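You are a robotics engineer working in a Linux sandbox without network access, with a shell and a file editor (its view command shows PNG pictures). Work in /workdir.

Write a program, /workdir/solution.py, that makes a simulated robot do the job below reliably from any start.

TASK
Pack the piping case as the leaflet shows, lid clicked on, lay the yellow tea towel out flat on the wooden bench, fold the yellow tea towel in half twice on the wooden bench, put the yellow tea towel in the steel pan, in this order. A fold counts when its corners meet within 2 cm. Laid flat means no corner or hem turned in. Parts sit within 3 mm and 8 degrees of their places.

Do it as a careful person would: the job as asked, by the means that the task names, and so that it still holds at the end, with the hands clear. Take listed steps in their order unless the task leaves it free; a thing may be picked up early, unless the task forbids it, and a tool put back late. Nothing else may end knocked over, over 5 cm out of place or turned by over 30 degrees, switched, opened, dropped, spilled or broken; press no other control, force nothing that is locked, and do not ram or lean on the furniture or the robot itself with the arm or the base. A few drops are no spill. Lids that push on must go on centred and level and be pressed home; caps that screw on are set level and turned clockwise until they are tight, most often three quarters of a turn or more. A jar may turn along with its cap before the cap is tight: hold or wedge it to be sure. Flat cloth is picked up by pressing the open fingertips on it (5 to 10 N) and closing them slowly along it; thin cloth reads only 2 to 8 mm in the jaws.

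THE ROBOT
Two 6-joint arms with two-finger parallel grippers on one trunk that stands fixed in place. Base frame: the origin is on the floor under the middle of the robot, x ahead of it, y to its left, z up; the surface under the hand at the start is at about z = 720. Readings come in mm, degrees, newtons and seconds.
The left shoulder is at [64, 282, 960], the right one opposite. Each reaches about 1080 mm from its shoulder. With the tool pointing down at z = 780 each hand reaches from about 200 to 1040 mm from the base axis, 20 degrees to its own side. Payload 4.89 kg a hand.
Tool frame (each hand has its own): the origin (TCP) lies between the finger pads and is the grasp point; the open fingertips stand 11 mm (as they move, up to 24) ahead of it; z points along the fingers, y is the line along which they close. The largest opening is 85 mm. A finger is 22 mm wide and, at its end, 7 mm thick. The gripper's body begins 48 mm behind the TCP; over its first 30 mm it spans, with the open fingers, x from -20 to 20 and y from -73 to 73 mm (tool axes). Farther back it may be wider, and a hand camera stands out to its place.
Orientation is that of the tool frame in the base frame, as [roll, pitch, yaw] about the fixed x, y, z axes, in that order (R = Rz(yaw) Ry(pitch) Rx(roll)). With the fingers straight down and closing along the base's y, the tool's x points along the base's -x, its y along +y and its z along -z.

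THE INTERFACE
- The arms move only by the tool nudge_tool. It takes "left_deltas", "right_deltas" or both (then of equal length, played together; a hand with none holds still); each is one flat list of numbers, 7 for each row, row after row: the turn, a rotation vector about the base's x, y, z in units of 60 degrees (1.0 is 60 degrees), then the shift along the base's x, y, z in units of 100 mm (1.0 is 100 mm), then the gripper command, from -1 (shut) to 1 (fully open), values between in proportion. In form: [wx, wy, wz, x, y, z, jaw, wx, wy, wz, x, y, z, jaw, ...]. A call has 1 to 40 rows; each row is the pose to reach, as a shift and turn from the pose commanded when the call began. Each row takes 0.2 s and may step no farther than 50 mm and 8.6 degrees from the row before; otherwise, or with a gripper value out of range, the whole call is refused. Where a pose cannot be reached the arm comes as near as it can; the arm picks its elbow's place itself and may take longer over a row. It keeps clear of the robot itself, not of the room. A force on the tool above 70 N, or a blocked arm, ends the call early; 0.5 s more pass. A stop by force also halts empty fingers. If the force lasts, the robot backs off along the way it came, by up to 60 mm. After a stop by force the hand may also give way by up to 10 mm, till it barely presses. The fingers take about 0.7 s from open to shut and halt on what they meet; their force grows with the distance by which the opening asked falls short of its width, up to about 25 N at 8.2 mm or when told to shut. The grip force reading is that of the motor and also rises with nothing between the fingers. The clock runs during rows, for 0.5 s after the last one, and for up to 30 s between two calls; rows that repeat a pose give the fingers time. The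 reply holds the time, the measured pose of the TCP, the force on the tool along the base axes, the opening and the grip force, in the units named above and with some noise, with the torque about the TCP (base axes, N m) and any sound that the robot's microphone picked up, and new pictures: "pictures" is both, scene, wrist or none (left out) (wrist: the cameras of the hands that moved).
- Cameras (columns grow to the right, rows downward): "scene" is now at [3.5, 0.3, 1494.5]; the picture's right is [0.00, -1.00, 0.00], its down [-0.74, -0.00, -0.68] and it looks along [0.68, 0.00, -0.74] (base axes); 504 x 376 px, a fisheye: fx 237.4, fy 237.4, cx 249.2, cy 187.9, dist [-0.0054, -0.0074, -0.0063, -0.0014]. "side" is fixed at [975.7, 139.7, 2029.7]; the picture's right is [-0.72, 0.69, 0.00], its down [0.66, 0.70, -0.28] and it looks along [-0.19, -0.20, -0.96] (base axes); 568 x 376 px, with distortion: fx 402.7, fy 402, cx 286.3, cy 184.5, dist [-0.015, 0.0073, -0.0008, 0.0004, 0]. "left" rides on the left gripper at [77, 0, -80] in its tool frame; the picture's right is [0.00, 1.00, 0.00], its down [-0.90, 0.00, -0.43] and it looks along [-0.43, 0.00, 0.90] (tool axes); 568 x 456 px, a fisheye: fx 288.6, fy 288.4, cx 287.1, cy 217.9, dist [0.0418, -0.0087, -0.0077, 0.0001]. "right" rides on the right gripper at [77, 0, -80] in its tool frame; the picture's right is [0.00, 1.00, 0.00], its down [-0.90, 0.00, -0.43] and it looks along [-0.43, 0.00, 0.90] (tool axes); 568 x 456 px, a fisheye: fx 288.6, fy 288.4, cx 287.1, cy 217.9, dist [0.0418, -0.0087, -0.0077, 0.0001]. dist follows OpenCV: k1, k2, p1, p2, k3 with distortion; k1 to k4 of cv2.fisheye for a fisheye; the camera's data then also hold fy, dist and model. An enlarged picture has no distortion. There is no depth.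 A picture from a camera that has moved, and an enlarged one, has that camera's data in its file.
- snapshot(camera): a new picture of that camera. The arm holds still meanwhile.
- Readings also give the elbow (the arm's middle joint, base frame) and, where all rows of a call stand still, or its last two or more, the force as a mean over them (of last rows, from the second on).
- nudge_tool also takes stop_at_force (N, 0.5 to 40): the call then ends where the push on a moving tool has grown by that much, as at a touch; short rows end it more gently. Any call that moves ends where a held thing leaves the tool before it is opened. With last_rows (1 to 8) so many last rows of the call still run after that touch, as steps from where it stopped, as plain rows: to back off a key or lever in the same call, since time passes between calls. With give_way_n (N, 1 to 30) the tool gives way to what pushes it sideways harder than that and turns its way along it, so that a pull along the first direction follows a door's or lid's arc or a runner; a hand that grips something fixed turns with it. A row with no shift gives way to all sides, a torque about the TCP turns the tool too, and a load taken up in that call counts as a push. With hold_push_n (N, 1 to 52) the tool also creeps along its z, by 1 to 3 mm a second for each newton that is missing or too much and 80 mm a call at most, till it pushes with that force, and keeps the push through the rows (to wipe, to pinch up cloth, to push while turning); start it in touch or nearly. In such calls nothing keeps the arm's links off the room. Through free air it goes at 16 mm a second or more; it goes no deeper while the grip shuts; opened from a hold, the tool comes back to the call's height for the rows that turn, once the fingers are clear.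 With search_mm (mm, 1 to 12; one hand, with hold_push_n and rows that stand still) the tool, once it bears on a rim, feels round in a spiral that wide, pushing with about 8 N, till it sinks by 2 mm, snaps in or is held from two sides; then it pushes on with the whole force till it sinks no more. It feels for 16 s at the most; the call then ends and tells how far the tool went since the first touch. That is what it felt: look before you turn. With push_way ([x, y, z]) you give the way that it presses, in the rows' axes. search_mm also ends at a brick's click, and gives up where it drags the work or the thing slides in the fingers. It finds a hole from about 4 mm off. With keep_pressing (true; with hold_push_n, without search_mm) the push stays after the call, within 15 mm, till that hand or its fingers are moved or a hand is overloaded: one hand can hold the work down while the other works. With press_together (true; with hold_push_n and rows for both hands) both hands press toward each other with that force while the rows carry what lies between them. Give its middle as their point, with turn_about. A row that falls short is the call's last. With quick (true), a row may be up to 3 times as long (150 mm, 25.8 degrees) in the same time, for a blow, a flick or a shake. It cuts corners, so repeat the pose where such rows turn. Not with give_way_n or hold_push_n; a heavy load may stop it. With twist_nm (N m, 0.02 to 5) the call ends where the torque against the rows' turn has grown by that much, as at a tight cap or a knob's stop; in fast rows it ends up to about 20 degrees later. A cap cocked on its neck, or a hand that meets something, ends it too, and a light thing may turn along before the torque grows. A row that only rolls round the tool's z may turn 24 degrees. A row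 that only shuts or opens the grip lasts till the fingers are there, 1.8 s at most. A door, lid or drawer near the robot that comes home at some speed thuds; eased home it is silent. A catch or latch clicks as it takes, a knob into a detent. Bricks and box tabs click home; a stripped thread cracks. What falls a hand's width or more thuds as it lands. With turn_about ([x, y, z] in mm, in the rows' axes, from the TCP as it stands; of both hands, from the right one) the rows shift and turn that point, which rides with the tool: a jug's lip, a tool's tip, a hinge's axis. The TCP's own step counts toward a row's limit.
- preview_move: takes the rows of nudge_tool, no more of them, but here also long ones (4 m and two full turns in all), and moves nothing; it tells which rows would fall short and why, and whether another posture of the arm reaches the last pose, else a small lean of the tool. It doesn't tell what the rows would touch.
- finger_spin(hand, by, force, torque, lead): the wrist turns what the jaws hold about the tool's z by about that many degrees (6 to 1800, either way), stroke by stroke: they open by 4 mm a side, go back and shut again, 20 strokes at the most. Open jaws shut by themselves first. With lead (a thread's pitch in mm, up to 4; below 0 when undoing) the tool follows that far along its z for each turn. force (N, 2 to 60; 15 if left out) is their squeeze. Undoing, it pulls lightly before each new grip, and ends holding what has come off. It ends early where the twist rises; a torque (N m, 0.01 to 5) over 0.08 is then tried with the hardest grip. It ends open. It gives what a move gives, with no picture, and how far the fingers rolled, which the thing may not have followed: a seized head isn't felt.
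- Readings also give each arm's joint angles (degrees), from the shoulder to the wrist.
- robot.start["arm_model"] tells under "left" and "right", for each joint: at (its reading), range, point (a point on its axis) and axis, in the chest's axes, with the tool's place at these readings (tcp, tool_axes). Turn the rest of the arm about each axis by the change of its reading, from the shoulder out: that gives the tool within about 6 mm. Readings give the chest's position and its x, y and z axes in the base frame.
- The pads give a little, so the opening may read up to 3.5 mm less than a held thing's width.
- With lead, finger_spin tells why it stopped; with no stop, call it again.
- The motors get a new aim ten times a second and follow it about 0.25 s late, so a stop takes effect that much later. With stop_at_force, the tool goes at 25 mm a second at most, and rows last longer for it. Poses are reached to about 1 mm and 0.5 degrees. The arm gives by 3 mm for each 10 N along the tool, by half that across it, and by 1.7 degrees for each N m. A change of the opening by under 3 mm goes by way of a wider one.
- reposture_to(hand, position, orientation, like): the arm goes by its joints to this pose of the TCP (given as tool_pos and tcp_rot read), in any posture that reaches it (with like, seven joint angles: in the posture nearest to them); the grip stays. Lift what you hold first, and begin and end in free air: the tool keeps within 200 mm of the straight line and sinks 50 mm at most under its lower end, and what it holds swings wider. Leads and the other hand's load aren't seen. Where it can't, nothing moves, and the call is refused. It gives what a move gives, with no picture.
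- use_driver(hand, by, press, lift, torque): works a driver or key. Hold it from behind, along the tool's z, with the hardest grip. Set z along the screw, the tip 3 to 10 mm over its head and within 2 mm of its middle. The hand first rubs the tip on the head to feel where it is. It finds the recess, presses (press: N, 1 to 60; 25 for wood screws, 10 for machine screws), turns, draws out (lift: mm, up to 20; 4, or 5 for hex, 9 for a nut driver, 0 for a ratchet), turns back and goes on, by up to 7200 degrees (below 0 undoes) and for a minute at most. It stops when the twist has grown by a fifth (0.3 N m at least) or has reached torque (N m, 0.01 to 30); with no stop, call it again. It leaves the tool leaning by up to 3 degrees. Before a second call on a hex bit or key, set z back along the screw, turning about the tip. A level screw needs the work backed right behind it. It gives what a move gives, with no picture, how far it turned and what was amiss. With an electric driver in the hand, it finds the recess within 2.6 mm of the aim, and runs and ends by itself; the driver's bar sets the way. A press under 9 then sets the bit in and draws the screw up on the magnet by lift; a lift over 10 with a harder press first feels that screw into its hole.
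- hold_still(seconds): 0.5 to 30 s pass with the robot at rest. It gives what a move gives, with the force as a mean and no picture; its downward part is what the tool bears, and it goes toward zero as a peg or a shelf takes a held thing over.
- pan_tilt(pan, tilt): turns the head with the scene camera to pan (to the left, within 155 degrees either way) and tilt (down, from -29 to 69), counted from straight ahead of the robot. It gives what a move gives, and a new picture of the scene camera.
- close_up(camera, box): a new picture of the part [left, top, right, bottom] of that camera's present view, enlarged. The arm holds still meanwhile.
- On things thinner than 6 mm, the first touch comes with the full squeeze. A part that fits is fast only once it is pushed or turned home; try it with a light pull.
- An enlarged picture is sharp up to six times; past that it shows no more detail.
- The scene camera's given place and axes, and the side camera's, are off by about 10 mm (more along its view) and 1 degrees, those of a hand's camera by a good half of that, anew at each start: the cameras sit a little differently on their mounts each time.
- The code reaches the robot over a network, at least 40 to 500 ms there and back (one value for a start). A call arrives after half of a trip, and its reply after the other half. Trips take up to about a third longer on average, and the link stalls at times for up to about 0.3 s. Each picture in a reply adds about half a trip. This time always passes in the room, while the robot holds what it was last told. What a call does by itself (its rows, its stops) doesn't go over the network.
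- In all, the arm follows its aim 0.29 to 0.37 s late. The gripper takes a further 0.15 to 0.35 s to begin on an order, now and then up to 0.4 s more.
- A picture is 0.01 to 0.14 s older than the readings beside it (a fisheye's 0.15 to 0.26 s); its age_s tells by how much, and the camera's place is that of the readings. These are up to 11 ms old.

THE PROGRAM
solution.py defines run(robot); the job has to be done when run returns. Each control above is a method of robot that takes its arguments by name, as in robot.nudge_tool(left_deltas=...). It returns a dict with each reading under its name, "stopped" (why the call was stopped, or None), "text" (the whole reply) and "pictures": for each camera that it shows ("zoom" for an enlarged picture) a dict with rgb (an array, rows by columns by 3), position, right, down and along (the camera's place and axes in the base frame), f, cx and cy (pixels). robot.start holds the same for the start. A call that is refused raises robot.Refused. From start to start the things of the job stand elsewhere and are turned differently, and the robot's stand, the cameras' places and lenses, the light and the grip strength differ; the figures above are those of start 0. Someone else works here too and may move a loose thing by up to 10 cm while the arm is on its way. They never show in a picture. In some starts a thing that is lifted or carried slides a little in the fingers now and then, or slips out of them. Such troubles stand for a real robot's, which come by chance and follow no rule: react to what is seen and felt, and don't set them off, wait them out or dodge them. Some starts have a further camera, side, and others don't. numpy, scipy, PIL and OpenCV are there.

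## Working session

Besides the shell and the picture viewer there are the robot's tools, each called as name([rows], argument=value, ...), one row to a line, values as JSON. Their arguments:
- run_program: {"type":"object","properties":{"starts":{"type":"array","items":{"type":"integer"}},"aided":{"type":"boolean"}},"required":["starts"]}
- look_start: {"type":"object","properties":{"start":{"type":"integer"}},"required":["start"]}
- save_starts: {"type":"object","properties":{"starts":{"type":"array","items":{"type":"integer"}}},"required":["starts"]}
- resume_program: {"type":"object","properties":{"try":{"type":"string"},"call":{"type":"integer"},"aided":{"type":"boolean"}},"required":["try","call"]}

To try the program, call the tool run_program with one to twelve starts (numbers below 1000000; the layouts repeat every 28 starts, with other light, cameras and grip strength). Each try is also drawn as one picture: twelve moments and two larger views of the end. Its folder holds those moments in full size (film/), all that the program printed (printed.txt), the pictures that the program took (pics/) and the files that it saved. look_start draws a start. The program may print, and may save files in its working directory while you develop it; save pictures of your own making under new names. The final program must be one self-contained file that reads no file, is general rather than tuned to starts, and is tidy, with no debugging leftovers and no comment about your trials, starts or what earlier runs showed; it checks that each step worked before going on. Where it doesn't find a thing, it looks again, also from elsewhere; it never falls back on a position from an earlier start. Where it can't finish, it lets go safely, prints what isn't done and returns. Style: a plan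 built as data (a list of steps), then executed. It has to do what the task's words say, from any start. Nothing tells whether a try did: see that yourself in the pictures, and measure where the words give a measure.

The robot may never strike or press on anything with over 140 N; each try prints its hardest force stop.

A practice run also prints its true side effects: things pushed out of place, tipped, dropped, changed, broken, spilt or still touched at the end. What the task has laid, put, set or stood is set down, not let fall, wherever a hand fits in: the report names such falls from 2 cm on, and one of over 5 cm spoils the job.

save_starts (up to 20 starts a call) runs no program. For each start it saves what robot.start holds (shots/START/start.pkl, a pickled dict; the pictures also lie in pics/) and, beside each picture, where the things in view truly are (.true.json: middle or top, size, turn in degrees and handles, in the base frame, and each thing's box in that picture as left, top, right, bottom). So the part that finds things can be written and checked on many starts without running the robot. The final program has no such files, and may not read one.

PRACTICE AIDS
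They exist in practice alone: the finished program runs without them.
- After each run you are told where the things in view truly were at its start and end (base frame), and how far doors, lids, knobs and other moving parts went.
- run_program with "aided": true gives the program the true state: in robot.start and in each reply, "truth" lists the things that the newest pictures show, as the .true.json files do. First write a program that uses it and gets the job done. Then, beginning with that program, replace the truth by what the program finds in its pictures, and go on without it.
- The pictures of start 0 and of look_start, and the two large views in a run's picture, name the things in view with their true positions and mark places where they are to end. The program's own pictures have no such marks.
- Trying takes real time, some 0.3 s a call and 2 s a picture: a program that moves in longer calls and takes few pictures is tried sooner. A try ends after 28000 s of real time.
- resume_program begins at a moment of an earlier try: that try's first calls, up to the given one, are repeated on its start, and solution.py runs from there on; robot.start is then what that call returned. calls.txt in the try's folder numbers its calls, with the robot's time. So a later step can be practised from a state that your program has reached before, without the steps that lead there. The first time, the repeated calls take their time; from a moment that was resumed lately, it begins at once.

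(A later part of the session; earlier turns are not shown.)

```bash
cd /workdir; ls -l --time-style=full-iso runs/030_start*/log.txt | awk '{print $7,$9}' | cut -c1-8,19-; ls -l --time-style=full-iso /tmp/kinallL.txt | awk '{print $7}'; for s in 138 139 142 158 161 165; do grep "^#" runs/030_start$s/log.txt | tail -1 | cut -c1-30; done; sed -n 330,510p src/h_case.py
```

```text
09:43:58 runs/030_start138/log.txt
09:35:14 runs/030_start139/log.txt
09:41:54 runs/030_start140/log.txt
09:25:26 runs/030_start142/log.txt
09:40:41 runs/030_start144/log.txt
09:42:14 runs/030_start147/log.txt
09:40:46 runs/030_start149/log.txt
09:40:45 runs/030_start153/log.txt
09:44:29 runs/030_start154/log.txt
09:36:16 runs/030_start158/log.txt
09:40:07 runs/030_start161/log.txt
09:25:16 runs/030_start165/log.txt
09:07:26.437262217
#446 t1135 r3437 nudge  l29 [4
#554 t1458 r2924 nudge  r8 [38
#609 t1371 r2391 nudge  r21 [3
#611 t1470 r3040 nudge  r27 [3
#650 t1684 r3219 nudge  l19 [3
#474 t1141 r2380 nudge  r16 [3
                carry = self.plan(colour)
                if carry is None:
                    colour, carry = self.plan_clearing(wanted)
                log('PLAN',colour,carry.hand,round(carry.cost),np.round(carry.grip.r[:,2],2),carry.spot,carry.lean)
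                held = self.pick(colour, carry)
                if carry.spot is None:
                    return self.put_on_peg(colour, carry.hand, held)
                self.set_down(colour, carry, held)
            except (Missed, Dropped, Blocked) as trouble:
                log('MISSED',repr(trouble))
                if carry and isinstance(trouble, Blocked):
                    self.barred_grips.append(carry.grip.r)
                if carry:
                    self.back_off(colour, carry, held)
                if isinstance(trouble, (Displaced, Blocked)):
                    self.scene.look_again()
        raise Failed(f"the {wanted} tip is not on its peg")


class Closer:
    """Clicks the lid on to the case."""

    LIFT, SEAT_DEPTH = 60.0, 8.0

    def __init__(self, rig, scene):
        self.rig, self.scene, self.things = rig, scene, scene.things

    def fit_lid(self, views, top, spread, reaches, with_knob=True):
        """The pose of the lid's top face, starting from a guess, and how well that fits the pictures."""
        def posed(values):
            return top.carrying(Pose(values[:3], rotation(values[3:])))

        def solids(values):
            parts = [Box(posed(values), np.array([*LID[:2], 0.0])).outline(),
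                     Box(posed(values).advanced(KNOB[2] / 2), np.array(KNOB)).corners()]
            return parts if with_knob else parts[:1]

        fit = fit_outline(views, solids, np.zeros(6), np.array(spread, float), reaches, 3.0, tolerance=0.8)
        log('  lidfit',np.round(fit.values,1),round(fit.agreement,2),round(fit.coverage,2))
        return posed(fit.values), fit.agreement

    def locate_lid(self):
        top = self.things["lid"].pose.advanced(LID[2] / 2)
        hand = min(HANDS, key=lambda hand: dist(self.rig.arms[hand].base, top.p))
        outward = bearing(top.p - self.rig.arms[hand].base)
        views = [self.rig.look_at(top.p, 200.0, yaw=outward + swing) for swing in (-45, 45)]
        top, agreement = self.fit_lid([view for view in views if view], top, [6, 6, 3, 3, 3, 3], (12, 7, 3, 1.5))
        if agreement < 0.5:
            raise Displaced("the lid is not where it was")
        self.scene.set_lid(top)
        return top

    def seats(self):
        """The two poses of the lid's top face on the closed case."""
        return [Pose(self.scene.case.p + UP * (LID[2] - self.SEAT_DEPTH), self.scene.case.r @ turn(UP, yaw)) for yaw in (0, 180)]

    def plan(self, top):
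        """The hand, its pose in the frame of the lid's top, its opening, and which way round the lid goes on."""
        rig, options = self.rig, []
        for hand in HANDS:
            for yaw, lean in [(yaw, 0) for yaw in (0, 180)] + [(yaw, lean) for yaw in (90, 270) for lean in range(0, 40, 6)]:
                width = KNOB[1] if yaw % 180 == 0 else KNOB[0]
                axes = pointing_down(yaw, lean)
                grip = Pose(UP * (2.0 + 11 * abs(axes[2, 0])) + heading(yaw) * 9 * abs(axes[2, 0]), axes).advanced(-finger_reach(width))
                for way, seat in enumerate(self.seats()):
                    tools = [place.shifted(UP * lift).carrying(grip) for place in (top, seat) for lift in (0, self.LIFT)]
                    joints, fits, _ = rig.arms[hand].solve(*stacked(tools))
                    gap = rig.clearance(hand, tools, width + 20, ignore=("lid", "knob", *COLOURS)).min()
                    if fits.all() and gap > 5 and abs(joints[0, 5] - joints[2, 5]) < 100:
                        strain = max(22 - joints[:, 2].min(), 0) * 3 + 0.03 * np.abs(joints[:, 5]).max()
                        options.append((strain + 0.3 * width + 0.5 * lean + max(25 - gap, 0), hand, grip, width, way))
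        if not options:
            raise Blocked("no hand can take the lid to the case")
        return min(options, key=lambda option: option[0])[1:]

    def pick(self, hand, top, grip, width):
        rig = self.rig
        rig.travel(hand, top.shifted(UP * 45).carrying(grip), opening=width + 20, settle=1)
        seen, agreement = self.fit_lid([rig.look(hand)], top, [2, 2, 0.5, 0.3, 0.3, 1.5], (5, 2.5, 1.5))
        if agreement < 0.5:
            raise Displaced("the lid is not where it was")
        tool = seen.carrying(grip)
        rig.move({hand: [tool.shifted(UP * 32)]})
        rig.move({hand: [tool]}, speed=5.0, stop_at_force=5.0)
        if rig.pose(hand).p[2] > tool.p[2] + 6:
            raise Missed("a finger met the lid's handle")
        rig.jaws([hand], width + 2, over=3)
        rig.jaws([hand], 0.0, over=1, wait=2)
        if abs(rig.width(hand) - width) > 5:
            raise Missed("the lid's handle is not in the fingers")
        held = rig.pose(hand).inverse().carrying(seen)
        rig.shift(hand, UP * 18, speed=10.0)
        return Pose(held.p * [1, 0, 1], held.r)

    @staticmethod
    def rim_spheres(held):
        foot = Box(held.advanced(4 - LID[2]), np.array([LID[0] - 8, LID[1] - 8, 0.0])).outline()
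        rim = [a + (b - a) * share for a, b in zip(foot, np.roll(foot, 1, 0)) for share in np.arange(0, 1, 0.1)]
        return [(*point, 4.0) for point in rim] + [(*point, 4.0) for point in Box(held, np.array([*LID[:2], 0.0])).outline()]

    def carry_over(self, hand, held, way):
        """Brings the lid over the case by way of a stop from which the camera sees both; tells how the lid is held."""
        rig, how = self.rig, dict(load=self.rim_spheres(held), ignore=("lid", "knob"))
        above = self.seats()[way].shifted(UP * (self.LIFT + 4))
        stops = [Pose(above.to_base(offset), above.r) for offset in ((0, 135, 0), (0, -135, 0), (170, 0, 0), (-170, 0, 0))]
        stops = sorted((stop.carrying(held.inverse()) for stop in stops), key=lambda stop: dist(stop.p, rig.pose(hand).p))
        if not rig.travel_to_any([(hand, stop) for stop in stops], margin=5.0, speed=30.0, **how):
            raise Blocked("there is no way to the case with the lid")
        view = rig.look(hand)
        if rig.width(hand) < 6:
            raise Dropped("the lid has left the fingers")
        across = abs(held.r[1, 1]) > 0.7
        free = np.array([4, 0.01, 2, 0.01, 3, 0.01] if across else [0.01, 4, 2, 3, 0.01, 0.01])
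        top, agreement = self.fit_lid([view], rig.pose(hand).carrying(held), free * 0.01, (1.5,), False)
        slid, better = self.fit_lid([view], top, free, (8, 4, 2, 1.5), False)
        top = slid if better > agreement + 0.12 else top
        held = rig.pose(hand).inverse().carrying(top)
        if not self.scene.check_case(view.without([Box(top.advanced(-LID[2] / 2), np.array(LID)).corners(3.0)]), update=False):
            raise Displaced("the case is not where it was")
        rig.travel(hand, above.carrying(held.inverse()), speed=25.0, settle=1, **how)
        return held

    def press_on(self, hand, held, way):
        rig = self.rig
        tool = self.seats()[way].carrying(held.inverse())
        rig.move({hand: [tool.shifted(UP * 16)]}, speed=5.0, stop_at_force=5.0)
        rig.move({hand: [tool.shifted(UP * -4)]}, speed=1.5, stop_at_force=5.0)
        log('  lid touch',round(rig.pose(hand).p[2]-tool.p[2],1))
        if rig.pose(hand).p[2] > tool.p[2] + self.SEAT_DEPTH + 5:
            raise Missed("the lid does not go over the tips")
        press = dict(hold_push_n=45.0, push_way=[0, 0, -1])
        if rig.pose(hand).p[2] > tool.p[2] + self.SEAT_DEPTH - 2:
            press["search_mm"] = 4.0
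        sounds = rig.play({hand: [(rig.pose(hand), 0.0)] * 10}, **press).sounds
        if not sounds and rig.pose(hand).p[2] < tool.p[2] + self.SEAT_DEPTH - 2:
            sounds = rig.play({hand: [(rig.pose(hand), 0.0)] * 15}, hold_push_n=52.0, push_way=[0, 0, -1]).sounds
        log('  lid press',round(rig.pose(hand).p[2]-tool.p[2],1),sounds)
        if not sounds or rig.pose(hand).p[2] > tool.p[2] + self.SEAT_DEPTH - 2:
            raise Missed("the lid has not clicked home")

    def put_back(self, hand, top, held):
        """Returns the lid to where it was taken from."""
        rig, how = self.rig, dict(load=self.rim_spheres(held), ignore=("lid", "knob"))
        if rig.width(hand) > 6:
            rig.shift(hand, UP * max(self.seats()[0].p[2] + self.LIFT - rig.pose(hand).carrying(held).p[2], 0), speed=10.0)
            rig.travel(hand, top.shifted(UP * 18).carrying(held.inverse()), speed=25.0, **how)
            rig.move({hand: [top.shifted(UP * -8).carrying(held.inverse())]}, speed=3.0, stop_at_force=4.0)

    def close(self):
        rig, scene = self.rig, self.scene
        for _ in range(5):
            hand = held = trouble = None
            try:
                view = rig.look_at(scene.case.p, 200.0)
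                if not view or not scene.check_case(view):
                    raise Displaced("the case is not where it was")
                top = self.locate_lid()
                hand, grip, width, way = self.plan(top)
                log('LIDPLAN',hand,np.round(grip.r[:,2],2),width,way)
                held = self.pick(hand, top, grip, width)
                held = self.carry_over(hand, held, way)
                self.press_on(hand, held, way)
            except (Missed, Dropped, Blocked) as error:
                trouble = error
                log('MISSED',repr(trouble))
                if held is not None:
                    self.put_back(hand, top, held)
            if hand and rig.pose(hand).p[2] < scene.floor + 170:
                rig.jaws([hand], width + 20, wait=2)
                rig.shift(hand, UP * 45, speed=20.0, settle=1)
            if trouble is None:
                for name in (*PEGS, *COLOURS):
                    del self.things[name]
                scene.is_closed = True
                return scene.set_lid(self.seats()[way])
            scene.look_again()
        raise Failed("the lid is not on the case")
```

```bash
cd /workdir; ls runs | tail -5; ls runs/030* | head -40; wc -l src/*.py; cat exp/cloth.py
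```

```text
030_start153
030_start154
030_start158
030_start161
030_start165
runs/030_start138:
calls.txt
film
film.png
log.txt
pics
printed.txt
shots.jsonl
solution.py

runs/030_start139:
calls.txt
film
film.png
log.txt
pics
printed.txt
shots.jsonl
solution.py

runs/030_start140:
calls.txt
film
film.png
log.txt
pics
printed.txt
shots.jsonl
solution.py

runs/030_start142:
calls.txt
film
film.png
log.txt
pics
printed.txt
shots.jsonl
solution.py

   130 src/a_base.py
    71 src/b_kin.py
   115 src/c_body.py
   253 src/d_rig.py
   154 src/e_cam.py
   149 src/f_fit.py
   148 src/f_outline.py
   436 src/g_survey.py
   506 src/h_case.py
   325 src/i_plan.py
   259 src/j_hands.py
   377 src/k_towel.py
    54 src/z_plan.py
  2977 total
import os,re,random
START=int(re.search(r'start(\d+)',os.getcwd()).group(1)) if 'start' in os.getcwd() else 0
CAP=3300; AGAIN=2300; SKIP=True
V=dict(back=12,hem=45,lean1=50,lean2=48,force2=9,step=5.5,open=64,force4=8)
G={'putback':0}; RND=random.Random(START)
class TimeUp(BaseException): pass
_log=log
def tlog(robot,what):
    t=robot.truth.get('yellow tea towel')
    if t:
        C=np.array(t['own_corners']); D=cdist(C,C)
        _log('TRUTH',what,'open',t['lies_open'],'top',t['top_z'],'corners',C.astype(int).tolist(),'d01,32,03,12,02,13',np.round([D[0,1],D[3,2],D[0,3],D[1,2],D[0,2],D[1,3]]).astype(int).tolist())
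def peek(what):
    rig=G['rig']; robot=rig.robot; robot.tag=what; robot.truth.pop('yellow tea towel',None)
    tips=np.array([rig.fingertips(h) for h in HANDS]); mid=tips.mean(0)
    try:
        if what=='taut':
            if 'head' not in G: G['head']=rig.look('scene')
            c=G['head'].project(mid-UP*140); r=min(237*330/np.linalg.norm(mid-UP*140-[0,0,1494]),150); c=np.clip(c,r,np.array([503,375])-r)
            robot.close_up(camera='scene',box=[int(c[0]-r),int(c[1]-r),int(c[0]+r),int(c[1]+r)])
        else:
            for h in HANDS: robot.snapshot(camera=h)
    except robot.Refused as e: _log('peek refused',e)
    tlog(robot,what); _log('  tips',tips.astype(int).tolist()); robot.tag=''
def log(*a):
    if a[0]=='VARY':
        V.update(back=RND.choice([4,14]),hem=RND.choice([35,55]),force2=RND.choice([9,13]))
        return _log('VARY',f"b{V['back']} h{V['hem']}")
    if a[0]=='GVARY':
        V.update(open=RND.choice([48,64,84]),force4=RND.choice([7,12]),step=RND.choice([5,7]))
        return _log('GVARY',f"o{V['open']} f{V['force4']} s{V['step']}")
    if a[0]=='PEEK': return 'rig' in G and a[1] and peek(a[1])
    _log(*a)
def closeups(folder):
    rig=folder.hands.rig; robot=rig.robot; t=robot.truth.get('yellow tea towel'); cloth=folder.hands.cloth
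    if not t: return
    Q=cloth.quadrangle(); free=Q[np.argmin(np.linalg.norm(Q-np.median(t['own_corners'],0),axis=1))]; inward=unit(Q.mean(0)-free)
    for tag,target,d,kw in (('top',free+inward*35,200,{}),('slant',free+inward*15,190,dict(yaw=bearing(inward),slant=50))):
        robot.tag=tag; v=rig.look_at(target,d,**kw)
        if v: robot.tag=tag+'zoom'; rig.close_up(v.camera,v.box_around(free+inward*12+circle(48.)))
    robot.tag=''
_run=run
def run(robot):
    import traceback
    robot=Rec(robot); ow=ClothHands.watch; ol=Rig.look; op=Packer.pack_tip; of=Folder.put_in_pan; oc=Folder.check_fold; oh=ClothHands.holds_all; om=Folder.pan_has_moved
    def watch(self,place=None):
        G['rig']=self.rig; robot.tag='watch'; c=ow(self,place); tlog(robot,'watch'); robot.tag=''; return c
    def look(self,camera):
        if time.time()-robot.t0>CAP: raise TimeUp()
        return ol(self,camera)
    def pack_tip(self,colour):
        t=self.things.get(colour)
        if SKIP and t is not None and self.scene.bench.pose.to_local(t.pose.p)[1]>235: return
        op(self,colour)
    def check_fold(self,place,halved,across):
        try: oc(self,place,halved,across)
        finally:
            if halved==self.QUARTER and time.time()-robot.t0<CAP-30: closeups(self)
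    def holds_all(self,hand,aim):
        robot.tag='gather'; ok=oh(self,hand,aim); tlog(robot,'gather'); _log('  tips',[self.rig.fingertips(hand).astype(int).tolist()]); robot.tag=''
        if ok and G['putback']>0: G['putback']-=1; _log('PUTBACK'); return False
        return ok
    def pan_has_moved(self,hand):
        robot.tag='overpan'; r=om(self,hand); tlog(robot,'overpan'); robot.tag=''; return r
    def put_in_pan(self):
        G['putback']=RND.choice([0,0,1,2]); of(self)
        if time.time()-robot.t0<AGAIN: raise Missed('once more, for practice')
    ClothHands.watch=watch; Rig.look=look; Packer.pack_tip=pack_tip; Folder.put_in_pan=put_in_pan; Folder.check_fold=check_fold; ClothHands.holds_all=holds_all; Folder.pan_has_moved=pan_has_moved
    try: _run(robot)
    except TimeUp: log('TIMEUP'); print('TIMEUP')
    except Exception: log(traceback.format_exc()); print('CRASH')
_exec=execute
def execute(plan,let_go,restarts=8):
    left=_exec(plan,let_go,restarts)
    return left[:1]+_exec(plan[-4:],let_go,restarts) if 4<len(left)<len(plan) else left
```

```bash
cd /workdir; cat src/k_towel.py
```

```text
# ---------------------------------------------------------------- the towel

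LENGTH, WIDTH = 410.0, 311.0
DIAGONAL = math.hypot(LENGTH, WIDTH)
PINCH_OPENING = 48.0
HEM_INSET, EDGE_INSET, TIP_INSET = 38.0, 22.0, 37.0


def hem_hangs(hem, holder=None):
    """The ways in which the towel can hang from a hem; a `holder` has its corner by the tip."""
    return [replace(hang, holds={hand: (left, ridge / 2 if hand == holder else ridge) for hand, (left, ridge) in hang.holds.items()})
            for hang in Hang.pairs(hem - 2 * EDGE_INSET + (2 if holder else 10), 90, LENGTH + WIDTH - hem - HEM_INSET - 12, loose=True)]


def corner_hang(hand):
    return Hang({hand: (0.0, 0.0)}, DIAGONAL - TIP_INSET)


def corner_pinch(point, yaw, end=0):
    """The pinch at a corner that points toward `yaw`. Its ridge runs out to the corner's tip, or else
    along the hem of which the corner is the left (1) or the right (-1) end."""
    ridge, inset = yaw + 45 * end, EDGE_INSET if end else TIP_INSET
    return Aim(level_frame(point, ridge).to_base([-inset, end * HEM_INSET, -1]), ridge, PINCH_OPENING, True,
               thickness=ONE_LAYER, may_skew=True)


def corner_aim(cloth, corner, end=0):
    """The same, as near to the corner as both fingertips are on the cloth."""
    for deeper in range(0, 41, 4):
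        aim = corner_pinch(corner.point - heading(corner.yaw) * deeper, corner.yaw, end)
        if cloth.plan_distance(aim.point + np.outer([-1, 1], heading(aim.yaw + 90)) * (PINCH_OPENING / 2 + 3)).max() < -2:
            break
    return aim


def fold_pinches(frame, width):
    """The stations at which two hands can pinch the two ends of a fold that runs along the frame's y."""
    return [hang.station(frame, PINCH_OPENING, True) for hang in Hang.pairs(width - 2 * EDGE_INSET, 90, 0.0)]


def side_lengths(corners):
    return np.linalg.norm(corners - np.roll(corners, -1, 0), axis=1)


def long_side_first(corners):
    sides = side_lengths(corners)
    return np.roll(corners, int(sides[::2].sum() < sides[1::2].sum()), 0)


class Spreader:
    """Lays the towel out flat.

    Hung from one corner and drawn out, it shows the opposite corner; laid down from these two, it shows the other two.
    Laid down from the ends of a hem it comes out nearly flat, and laid down once more from the other hem, quite flat.
    """

    SPEED = 36.0

    def __init__(self, hands):
        self.hands, self.scene = hands, hands.scene
        self.taken = self.last_lay = None
        self.was_flat = False

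    # ---- where it can be laid

    def hem_schemes(self, hem, holder=None):
        """The ways to lay it from the ends of a hem of this length: wholly on the free bench, where it can be folded,
        or, as a step on the way, with at least the half that trails there."""
        hands, depth, schemes = self.hands, LENGTH + WIDTH - hem, []
        for frame, cost in hands.placements(self.taken, (0, depth, hem), (0, depth, hem), 7.5, 45):
            run_in = hands.run_in_over_edge(frame, hem)
            lay = Lay(frame, 2 * cost + (0 if run_in else 30), run_in or 55.0, 7.0, bool(run_in), hem_leads=True)
            sequels = fold_pinches(lay.at(depth / 2, turned=90 * (hem == LENGTH)), WIDTH)
            schemes += [Scheme(0.0, {}, hang, lay, sequels) for hang in hem_hangs(hem, holder)]
        surcharge = 400 if self.last_lay and self.last_lay.height > 10 else 130
        for frame, cost in hands.placements(self.taken, (-25, 0.65 * depth, hem - 30), (-25, 0.65 * depth, hem), 22.5, 70):
            run_in = hands.run_in_over_edge(frame, hem)
            lay = Lay(frame, cost + surcharge, run_in or 55.0, 20.0, bool(run_in), hem_leads=True)
            schemes += [Scheme(0.0, {}, hang, lay, []) for hang in hem_hangs(hem, holder)]
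        return hands.planner.rank(schemes)

    def schemes_for_hem(self, schemes, right, left, holder=None):
        """These schemes for the hem between two corners, or between a corner and the aim of a hand that holds on."""
        outward, found = bearing(left.point - right.point) - 90, []
        corners = {end: corner for end, corner in ((-1, right), (1, left)) if isinstance(corner, Corner)}
        aims = {end: corner_aim(self.hands.cloth, corner, end) for end, corner in corners.items()}
        for scheme in schemes:
            pinches = {hand: aims[side] for hand, side in scheme.hang.sides.items() if side in aims}
            swing = abs(wrap(bearing(scheme.lay.frame.r[:, 0]) - outward))
            if swing < 125 and holder not in pinches:
                found.append(replace(scheme, cost=0.2 * swing + 30 * sum(corner.flaw for corner in corners.values()), pinches=pinches))
        return found

    def drawing_schemes(self, hand):
        """The ways to draw it out from one corner so that the other hand can take the corner that trails."""
        schemes, hang = [], corner_hang(hand)
        for frame, cost in self.hands.placements(self.taken, (-85, 190, 170), (-115, 330, 230), 30, 70):
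            lay = Lay(frame, cost, 95.0, 130.0)
            trailing = corner_pinch(frame.p, bearing(-frame.r[:, 0]))
            aslant = abs(wrap(bearing(frame.r[:, 0]) - self.scene.bench.yaw - (90 if hand == "left" else -90)))
            if aslant < 125:
                schemes.append(Scheme(0.25 * aslant, {}, hang, lay, [{**lay.stations(hang)[-1], other(hand): trailing}]))
        return schemes

    def diagonal_schemes(self):
        """The ways to lay it from two opposite corners so that, with one of them still held, the other hand can take another."""
        schemes, (holder,), hang = [], self.hands.holding, Hang.pairs(DIAGONAL - 2 * TIP_INSET, 90, 232.0, loose=True)[0]
        side = hang.sides[holder]
        for frame, cost in self.hands.placements(self.taken, (-40, 130, 300), (-40, 200, 420), 15, 80):
            run_in, aslant = self.hands.run_in_over_edge(frame, 140), abs(wrap(bearing(frame.r[:, 0]) - self.scene.bench.yaw))
            for height in (45.0, 120.0) if aslant < 65 else ():
                lay = Lay(frame, cost + 0.15 * height + (0 if run_in else 40), run_in + 25 if run_in else 70.0, height, bool(run_in))
                for end, surcharge in ((side, 0.0), (-side, 250.0)):
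                    apex = corner_pinch(lay.at(0, 70 * end).p, bearing(-frame.r[:, 0]), side)
                    schemes.append(Scheme(surcharge, {}, hang, lay, [{holder: lay.stations(hang)[-1][holder], other(holder): apex}]))
        return schemes

    # ---- the passes

    def carry(self, schemes, middle, spares=()):
        scheme = self.hands.lift([replace(scheme, at_corners=True) for scheme in schemes], middle, self.SPEED, spares)
        self.hands.lay(scheme, self.SPEED)
        return scheme

    def lift_by_corner(self, cloth, schemes, height):
        """Lifts the towel by the corner that looks best, or else by its middle; `schemes` holds those of each hand."""
        corners = sorted(cloth.corners(), key=lambda corner: 5 * min(corner.flaw, 4) - dist(corner.point, cloth.middle))
        log('CORNERS',[(np.round(c.point[:2]).astype(int).tolist(),round(c.yaw),round(c.flaw,1)) for c in corners])
        corners += [Corner(cloth.middle + heading(yaw) * TIP_INSET, yaw, np.inf) for yaw in (0, 90)]
        schemes = {hand: self.hands.planner.rank(schemes(hand))[:20] for hand in HANDS}
        for corner in corners:
            with contextlib.suppress(Unreachable):
                return self.hands.lift([replace(scheme, pinches={hand: corner_aim(cloth, corner)}, at_corners=True) for hand in HANDS
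                                        for scheme in schemes[hand]], at_height(cloth.middle, self.scene.floor + height), self.SPEED)
        raise Unreachable("the towel is not within reach")

    def lay_by_diagonal(self, drawn):
        """Takes the end that trails in the free hand and lays the towel down from both."""
        hands, (holder,) = self.hands, self.hands.holding
        cloth = hands.watch(drawn.lay.at(30).p)
        corners = [corner for corner in cloth.corners() if heading(corner.yaw) @ drawn.lay.frame.r[:, 0] < 0.2]
        log('ENDS',[(np.round(drawn.lay.frame.to_local(c.point)[:2]).astype(int).tolist(),round(c.flaw,1)) for c in corners])
        if not corners:
            raise Missed("the towel's trailing end is not in sight")
        aim = corner_aim(cloth, max(corners, key=lambda corner: dist(corner.point, hands.rig.fingertips(holder))))
        middle = at_height((aim.point + hands.rig.fingertips(holder)) / 2, self.scene.floor + 230)
        return self.carry([replace(scheme, pinches={other(holder): aim}) for scheme in self.diagonal_schemes()], middle)

    def lay_by_next_corner(self, laid):
        """After a diagonal lay, with one hand holding on: the other takes the corner of the upper flap, and they lay the towel down."""
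        hands, (holder,) = self.hands, self.hands.holding
        held, cloth = Aim.of(hands.rig.pose(holder), hands.holding[holder]), hands.watch(laid.lay.at(50).p)
        corners = [corner for corner in cloth.corners() if dist(corner.point, laid.lay.frame.p) < 190 and corner.flaw < 3
                   and heading(corner.yaw) @ laid.lay.frame.r[:, 0] < -0.4]
        log('NEXT',holder,[(np.round(laid.lay.frame.to_local(c.point)[:2]).astype(int).tolist(),round(c.flaw,1),round(dist(c.point,held.point)),round(1000*cloth.edge_on_top(c),1)) for c in corners])
        schemes = functools.cache(functools.partial(self.hem_schemes, holder=holder))
        for corner in sorted(corners, key=cloth.edge_on_top, reverse=True):
            likely, unlikely = sorted((WIDTH, LENGTH), key=lambda hem: abs(hem - 36 - dist(corner.point, held.point)))
            ends = (held, corner) if laid.hang.sides[holder] > 0 else (corner, held)
            with contextlib.suppress(Unreachable):
                return self.carry(self.schemes_for_hem(schemes(likely), *ends, holder),
                                  at_height((corner.point + held.point) / 2, self.scene.floor + 280), schemes(unlikely))
        return None

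    def open_out(self, cloth):
        hands, drawn = self.hands, self.lift_by_corner(cloth, self.drawing_schemes, 300.0)
        hands.lay(drawn, self.SPEED)
        for shortfall in (25, 25, 45, 70):
            (first,) = hands.holding
            laid = self.lay_by_diagonal(drawn)
            opposite = laid.hang.span > DIAGONAL - 2 * TIP_INSET - shortfall
            hands.release([other(first) if opposite else first])
            scheme = opposite and self.lay_by_next_corner(laid)
            if scheme:
                return scheme
            drawn = self.carry(self.drawing_schemes(*hands.holding), at_height(laid.lay.at(150).p, self.scene.floor + 330))
        raise Missed("the hands do not find the ends of a hem")

    def lay_by_hem(self, cloth):
        """Lays the towel down from the ends of one of its hems; None if it shows none that the hands can take."""
        corners = [corner for corner in cloth.corners() if corner.flaw < 2.0 and self.scene.on_bench(0)(corner.point)]
        log('HEMS',[(np.round(c.point[:2]).astype(int).tolist(),round(c.yaw),round(c.flaw,1)) for c in cloth.corners()])
        laying, schemes = functools.cache(self.hem_schemes), []
        for (right, left), hem in itertools.product(itertools.permutations(corners, 2), (WIDTH, LENGTH)):
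            outward, missing = bearing(left.point - right.point) - 90, hem - dist(right.point, left.point)
            if -18 < missing < 55 and max(abs(wrap(right.yaw - outward + 45)), abs(wrap(left.yaw - outward - 45))) < 28 \
                    and np.abs(cloth.plan_distance(np.linspace(right.point, left.point, 9))).max() < 30:
                held_last = 1 + heading(outward) @ self.last_lay.frame.r[:, 0] if self.last_lay else 0.0
                schemes += [replace(scheme, cost=scheme.cost + 5 * max(missing - 4, 0) + 70 * held_last)
                            for scheme in self.schemes_for_hem(laying(hem), right, left)]
        with contextlib.suppress(Unreachable):
            return schemes and self.carry(schemes, at_height(cloth.middle, self.scene.floor + 230), laying(LENGTH) + laying(WIDTH))
        return None

    def lies_flat(self, cloth):
        """Whether the towel's outline is that of the whole towel, with straight sides and sharp corners, on the free bench."""
        corners = long_side_first(cloth.quadrangle())
        rim = np.vstack([np.linspace(a, b, 16) for a, b in zip(corners, np.roll(corners, -1, 0))])
        missing, wavy = np.array([LENGTH, WIDTH] * 2) + 8 - side_lengths(corners), np.abs(cloth.plan_distance(rim)).max()
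        log('FLAT?',np.round(side_lengths(corners)),'needs',np.round(missing),'blunt',round(cloth.plan_distance(corners).max()),'wavy',round(wavy),'area',round(cloth.area/LENGTH/WIDTH,3),'room',round(self.taken.plan_distance(rim).min()),round(cloth.sure.mean(),3))
        return np.abs(missing).max() < 13 and wavy < 12 and self.taken.plan_distance(rim).min() > -15 and all(
            cloth.bluntness(corner, bearing(unit(corner - before) + unit(corner - after))) < 1.55
            for before, corner, after in zip(np.roll(corners, 1, 0), corners, np.roll(corners, -1, 0)))

    def let_go(self):
        """Lays down what the hands still hold."""
        hands, rig = self.hands, self.hands.rig
        for hand in sorted(hands.holding, key=rig.width):
            down = rig.fingertips(hand)[2] < self.scene.floor + 50 and self.scene.on_bench(40)(rig.fingertips(hand))
            if len(hands.holding) == 1 and not down and rig.width(hand) > HELD_WIDTH:
                with contextlib.suppress(Failed):
                    lays = [Lay(frame, cost, 0.0, 20.0, heaped=230.0)
                            for frame, cost in hands.placements(self.scene.taken(), (-70, 200, 150), (-110, 260, 240), 30, 110)]
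                    self.carry([Scheme(0.0, {}, corner_hang(hand), lay, []) for lay in lays], rig.fingertips(hand) + UP * 30)
            hands.release([hand])

    def uncover(self):
        """Lifts the towel, looks for tips where it lay, and lays it down clear of all tips."""
        scene, cloth = self.scene, self.hands.watch()
        places = [level_frame(cloth.middle + heading(yaw) * 230 + UP * 60, yaw) for yaw in range(0, 360, 30)]
        lays = [Lay(frame, 0.0, 0.0, 300.0, heaped=100.0) for frame in places if scene.bench.plan_distance(frame.p) < -40
                and min(scene.things[name].plan_distance(frame.p) for name in ("leaflet", "lid")) > 110]
        try:
            self.lift_by_corner(cloth, lambda hand: [Scheme(0.0, {}, corner_hang(hand), lay, []) for lay in lays], 520.0)
            view = self.hands.rig.look_at(cloth.middle, 380.0, [hand for hand in HANDS if hand not in self.hands.holding])
            if view:
                known = dict(scene.things)
                scene.find_towel([view])
                scene.find_tips([view])
                scene.things.update(known)
        finally:
            self.let_go()
        self.hands.watch(scene.bench.pose.to_base([-110, 0, 0]))

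    def lay_flat(self):
        """If an earlier call has ended with the towel flat, it is laid down anew even if it still is."""
        place, anew, self.last_lay = None, self.was_flat, None
        for _ in range(12):
            try:
                cloth, self.taken = self.hands.watch(place), self.scene.taken()
                if not anew and self.lies_flat(cloth):
                    self.was_flat = True
                    return
                scheme, anew = self.lay_by_hem(cloth) or self.open_out(cloth), False
                self.hands.release(HANDS, scheme)
                self.last_lay, place = scheme.lay, scheme.lay.at(scheme.hang.drop / 2 + 20).p
            except (Missed, Dropped, Blocked) as trouble:
                log('TROUBLE',repr(trouble))
                self.let_go()
                place = None
        raise Failed("the towel does not lie flat")


class Folder:
    """Folds the towel by lifting it along its middle and laying it down again, and takes it to the pan."""

    HALF, QUARTER = LENGTH / 2 + 5, WIDTH / 2 + 5
    GATHER_OPENING = 64.0

    def __init__(self, hands):
        self.hands, self.scene = hands, hands.scene
        self.hems_side = self.corners_side = None

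    def fold_schemes(self, cloth, lays):
        """The ways to fold the towel across its longer sides; `lays` pairs each lay with its sequels.
        Loose layers are pinched farther from their edge, and have to be thick enough in the fingers."""
        corners, layered, schemes = long_side_first(cloth.quadrangle()), self.hems_side is not None, []
        ends = np.array([corners[:2].mean(0), corners[2:].mean(0)])
        ends += [way * (EDGE_INSET + 10 * (layered and way @ self.hems_side < 0)) for way in map(unit, ends[::-1] - ends)]
        drop = side_lengths(corners)[::2].sum() / 4 - 14
        for yaw in bearing(ends[0] - ends[1]) + np.array([90, -90]):
            frame = level_frame(ends.mean(0) - UP, yaw)
            for hang, (lay, sequels) in itertools.product(Hang.pairs(dist(*ends), 90, drop), lays):
                swing = abs(wrap(bearing(lay.frame.r[:, 0]) - yaw))
                pinches = hang.station(frame, PINCH_OPENING, True)
                for aim in pinches.values() if layered else ():
                    aim.force, aim.thickness = V['force2'], TWO_LAYERS if (aim.point - frame.p) @ self.hems_side > 0 else aim.thickness
                if swing < 130:
                    schemes.append(Scheme(0.25 * swing + 0.04 * dist(lay.frame.p, frame.p), pinches, hang, lay, sequels))
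        return schemes, ends.mean(0) + UP * (drop + 35)

    def lift(self, schemes_for, speed):
        """Takes the towel up; if it has been moved since it was watched, it is watched again."""
        for _ in range(2):
            with contextlib.suppress(Displaced):
                return self.hands.lift(*schemes_for(self.hands.cloth), speed)
            self.hands.watch()
        return self.hands.lift(*schemes_for(self.hands.cloth), speed)

    def fold(self, lays, speed):
        scheme = self.lift(lambda cloth: self.fold_schemes(cloth, lays), speed)
        self.hands.lay(scheme, speed)
        self.hands.release(HANDS, scheme)
        return scheme

    def check_fold(self, place, halved, across):
        """Layers that do not meet make the outline longer by half of what they miss, and wider by all of it."""
        corners = self.hands.watch(place).quadrangle()
        sides = np.sort(side_lengths(corners))
        log('FOLD?',np.round(sides),np.round(self.hands.cloth.plan_distance(corners),1))
        if np.hypot(2 * np.abs(sides[:2] - halved).max(), np.abs(sides[2:] - across).max()) > 50:
            raise Missed("the towel's corners do not meet")

    def fold_once(self):
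        hands, lays, self.hems_side = self.hands, [], None
        for frame, cost in hands.placements(self.scene.taken(), (-20, self.HALF, WIDTH + 8), (-35, self.HALF + 10, WIDTH + 30), 15, 70):
            lay = Lay(frame, cost, 30.0, 6.0, lean=V["lean1"])
            lays.append((lay, fold_pinches(lay.at(self.HALF / 2, turned=90), self.HALF - 12)))
        lay = self.fold(lays, 26.0).lay
        self.hems_side = -lay.frame.r[:, 0]
        self.check_fold(lay.at(self.HALF / 2).p, self.HALF, WIDTH + 7)

    def fold_twice(self):
        hands, lays = self.hands, []
        carriers = [hand for hand in HANDS if np.isfinite(hands.planner.estimate([{hand: Aim(self.scene.things["pan"].pose.p, 0.0)}]))]
        for frame, cost in hands.placements(self.scene.taken(), (-8, self.QUARTER, self.HALF + 44), (0, self.QUARTER + 22, self.HALF + 104), 15, 50):
            run_in = hands.run_in_over_edge(frame, self.HALF)
            cost += 0.5 * abs(wrap(bearing(frame.r[:, 0]) - self.scene.bench.yaw)) if run_in else 220
            lay = Lay(frame, cost, run_in or 30.0, 9.0, bool(run_in), lean=V["lean2"])
            lays.append((lay, [{hand: Aim(lay.at(30).p, bearing(frame.r[:, 0]), self.GATHER_OPENING, True)} for hand in carriers]))
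        scheme = self.fold(lays, 18.0)
        with_hems = max(HANDS, key=lambda hand: hands.pinched[hand] @ self.hems_side)
        self.corners_side = scheme.lay.frame.r @ [-1, scheme.hang.sides[with_hems], 0]
        self.check_fold(scheme.lay.at(self.QUARTER / 2).p, self.QUARTER, self.HALF)

    def pan_schemes(self, cloth, opening):
        """The ways to take all layers beside the towel's four corners, and to lay it in the pan with that end ahead."""
        corners, pan, schemes = cloth.quadrangle(), self.scene.things["pan"], []
        free, *neighbours = np.roll(corners, -int(np.argmax(corners @ self.corners_side)), 0)[[0, 1, 3]]
        short, long = sorted((corner - free for corner in neighbours), key=np.linalg.norm)
        inward = np.cross(UP, unit(short)) * np.sign(np.cross(short, long)[2])
        aim = Aim(free + unit(short) * 30 + inward * (opening / 2 - 8), bearing(-short), opening, True, inward, FOUR_LAYERS, force=V['force4'])
        far, middle = free + short + long, free + (short + long) / 2
        ahead = aim.point + inward * (opening / 2 - 6) - far
        for hand, yaw in itertools.product(HANDS, pan.yaw + np.array([90, -90])):
            turned = turn(UP, yaw - bearing(long))
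            frame = level_frame(at_height(pan.pose.p + turned @ (far - middle), self.scene.floor + 4), bearing(turned @ ahead))
            hang = Hang({hand: (0.0, wrap(aim.yaw - bearing(ahead)))}, np.linalg.norm(ahead))
            schemes.append(Scheme(0.1 * abs(wrap(yaw - bearing(long))), {hand: aim}, hang, Lay(frame, 0.0, 5.0, 12.0), []))
        return schemes, middle + UP * 255

    def lift_stack(self):
        """Takes the folded towel to the pan; tells by which scheme, and with which opening it was gathered."""
        for attempt in range(4):
            log('GVARY')
            opening = V['open']
            with contextlib.suppress(Missed, Unreachable):
                return self.lift(functools.partial(self.pan_schemes, opening=opening), 20.0), opening
            self.check_fold(None, self.QUARTER, self.HALF)
        raise Missed("the fingers do not get hold of all layers")

    def pan_has_moved(self, hand):
        """Looks for the pan past the towel that hangs from this hand."""
        view, pan = self.hands.rig.look(hand), self.scene.things["pan"]
        view.hidden |= cv2.dilate((yellow_cloth(view) > 0.2).astype(np.uint8), np.ones((7, 7)))
        found = self.scene.find_pan([view], 0.55, pan.pose.p)
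        log('PANMOVED?',found,np.round(self.scene.things["pan"].pose.p-pan.pose.p))
        if not found or dist(self.scene.things["pan"].pose.p, pan.pose.p) < 15:
            self.scene.things["pan"] = pan
        return self.scene.things["pan"] is not pan

    def put_in_pan(self):
        hands, scene = self.hands, self.scene
        view = hands.rig.look_at(scene.things["pan"].pose.p, 400.0)
        if not (view and scene.find_pan([view])) and not scene.find_pan(scene.overview()):
            raise Missed("the pan is not in sight")
        scheme, opening = self.lift_stack()
        (hand,) = hands.holding
        if self.pan_has_moved(hand):
            schemes = [replace(option, pinches={}) for option in self.pan_schemes(hands.cloth, opening)[0] if hand in option.pinches]
            scheme = hands.lift(schemes, hands.rig.fingertips(hand), 20.0)
        hands.lay(scheme, 18.0)
        hands.release([hand])
        self.check_fold(at_height(scene.things["pan"].pose.p, scene.floor), self.QUARTER, self.HALF)
        log('PAN?',np.round(scene.things["pan"].pose.to_local(hands.cloth.quadrangle())[:,:2]).tolist())
        if scene.things["pan"].plan_distance(hands.cloth.outline).max() > 10:
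            raise Missed("the towel is not wholly in the pan")
```

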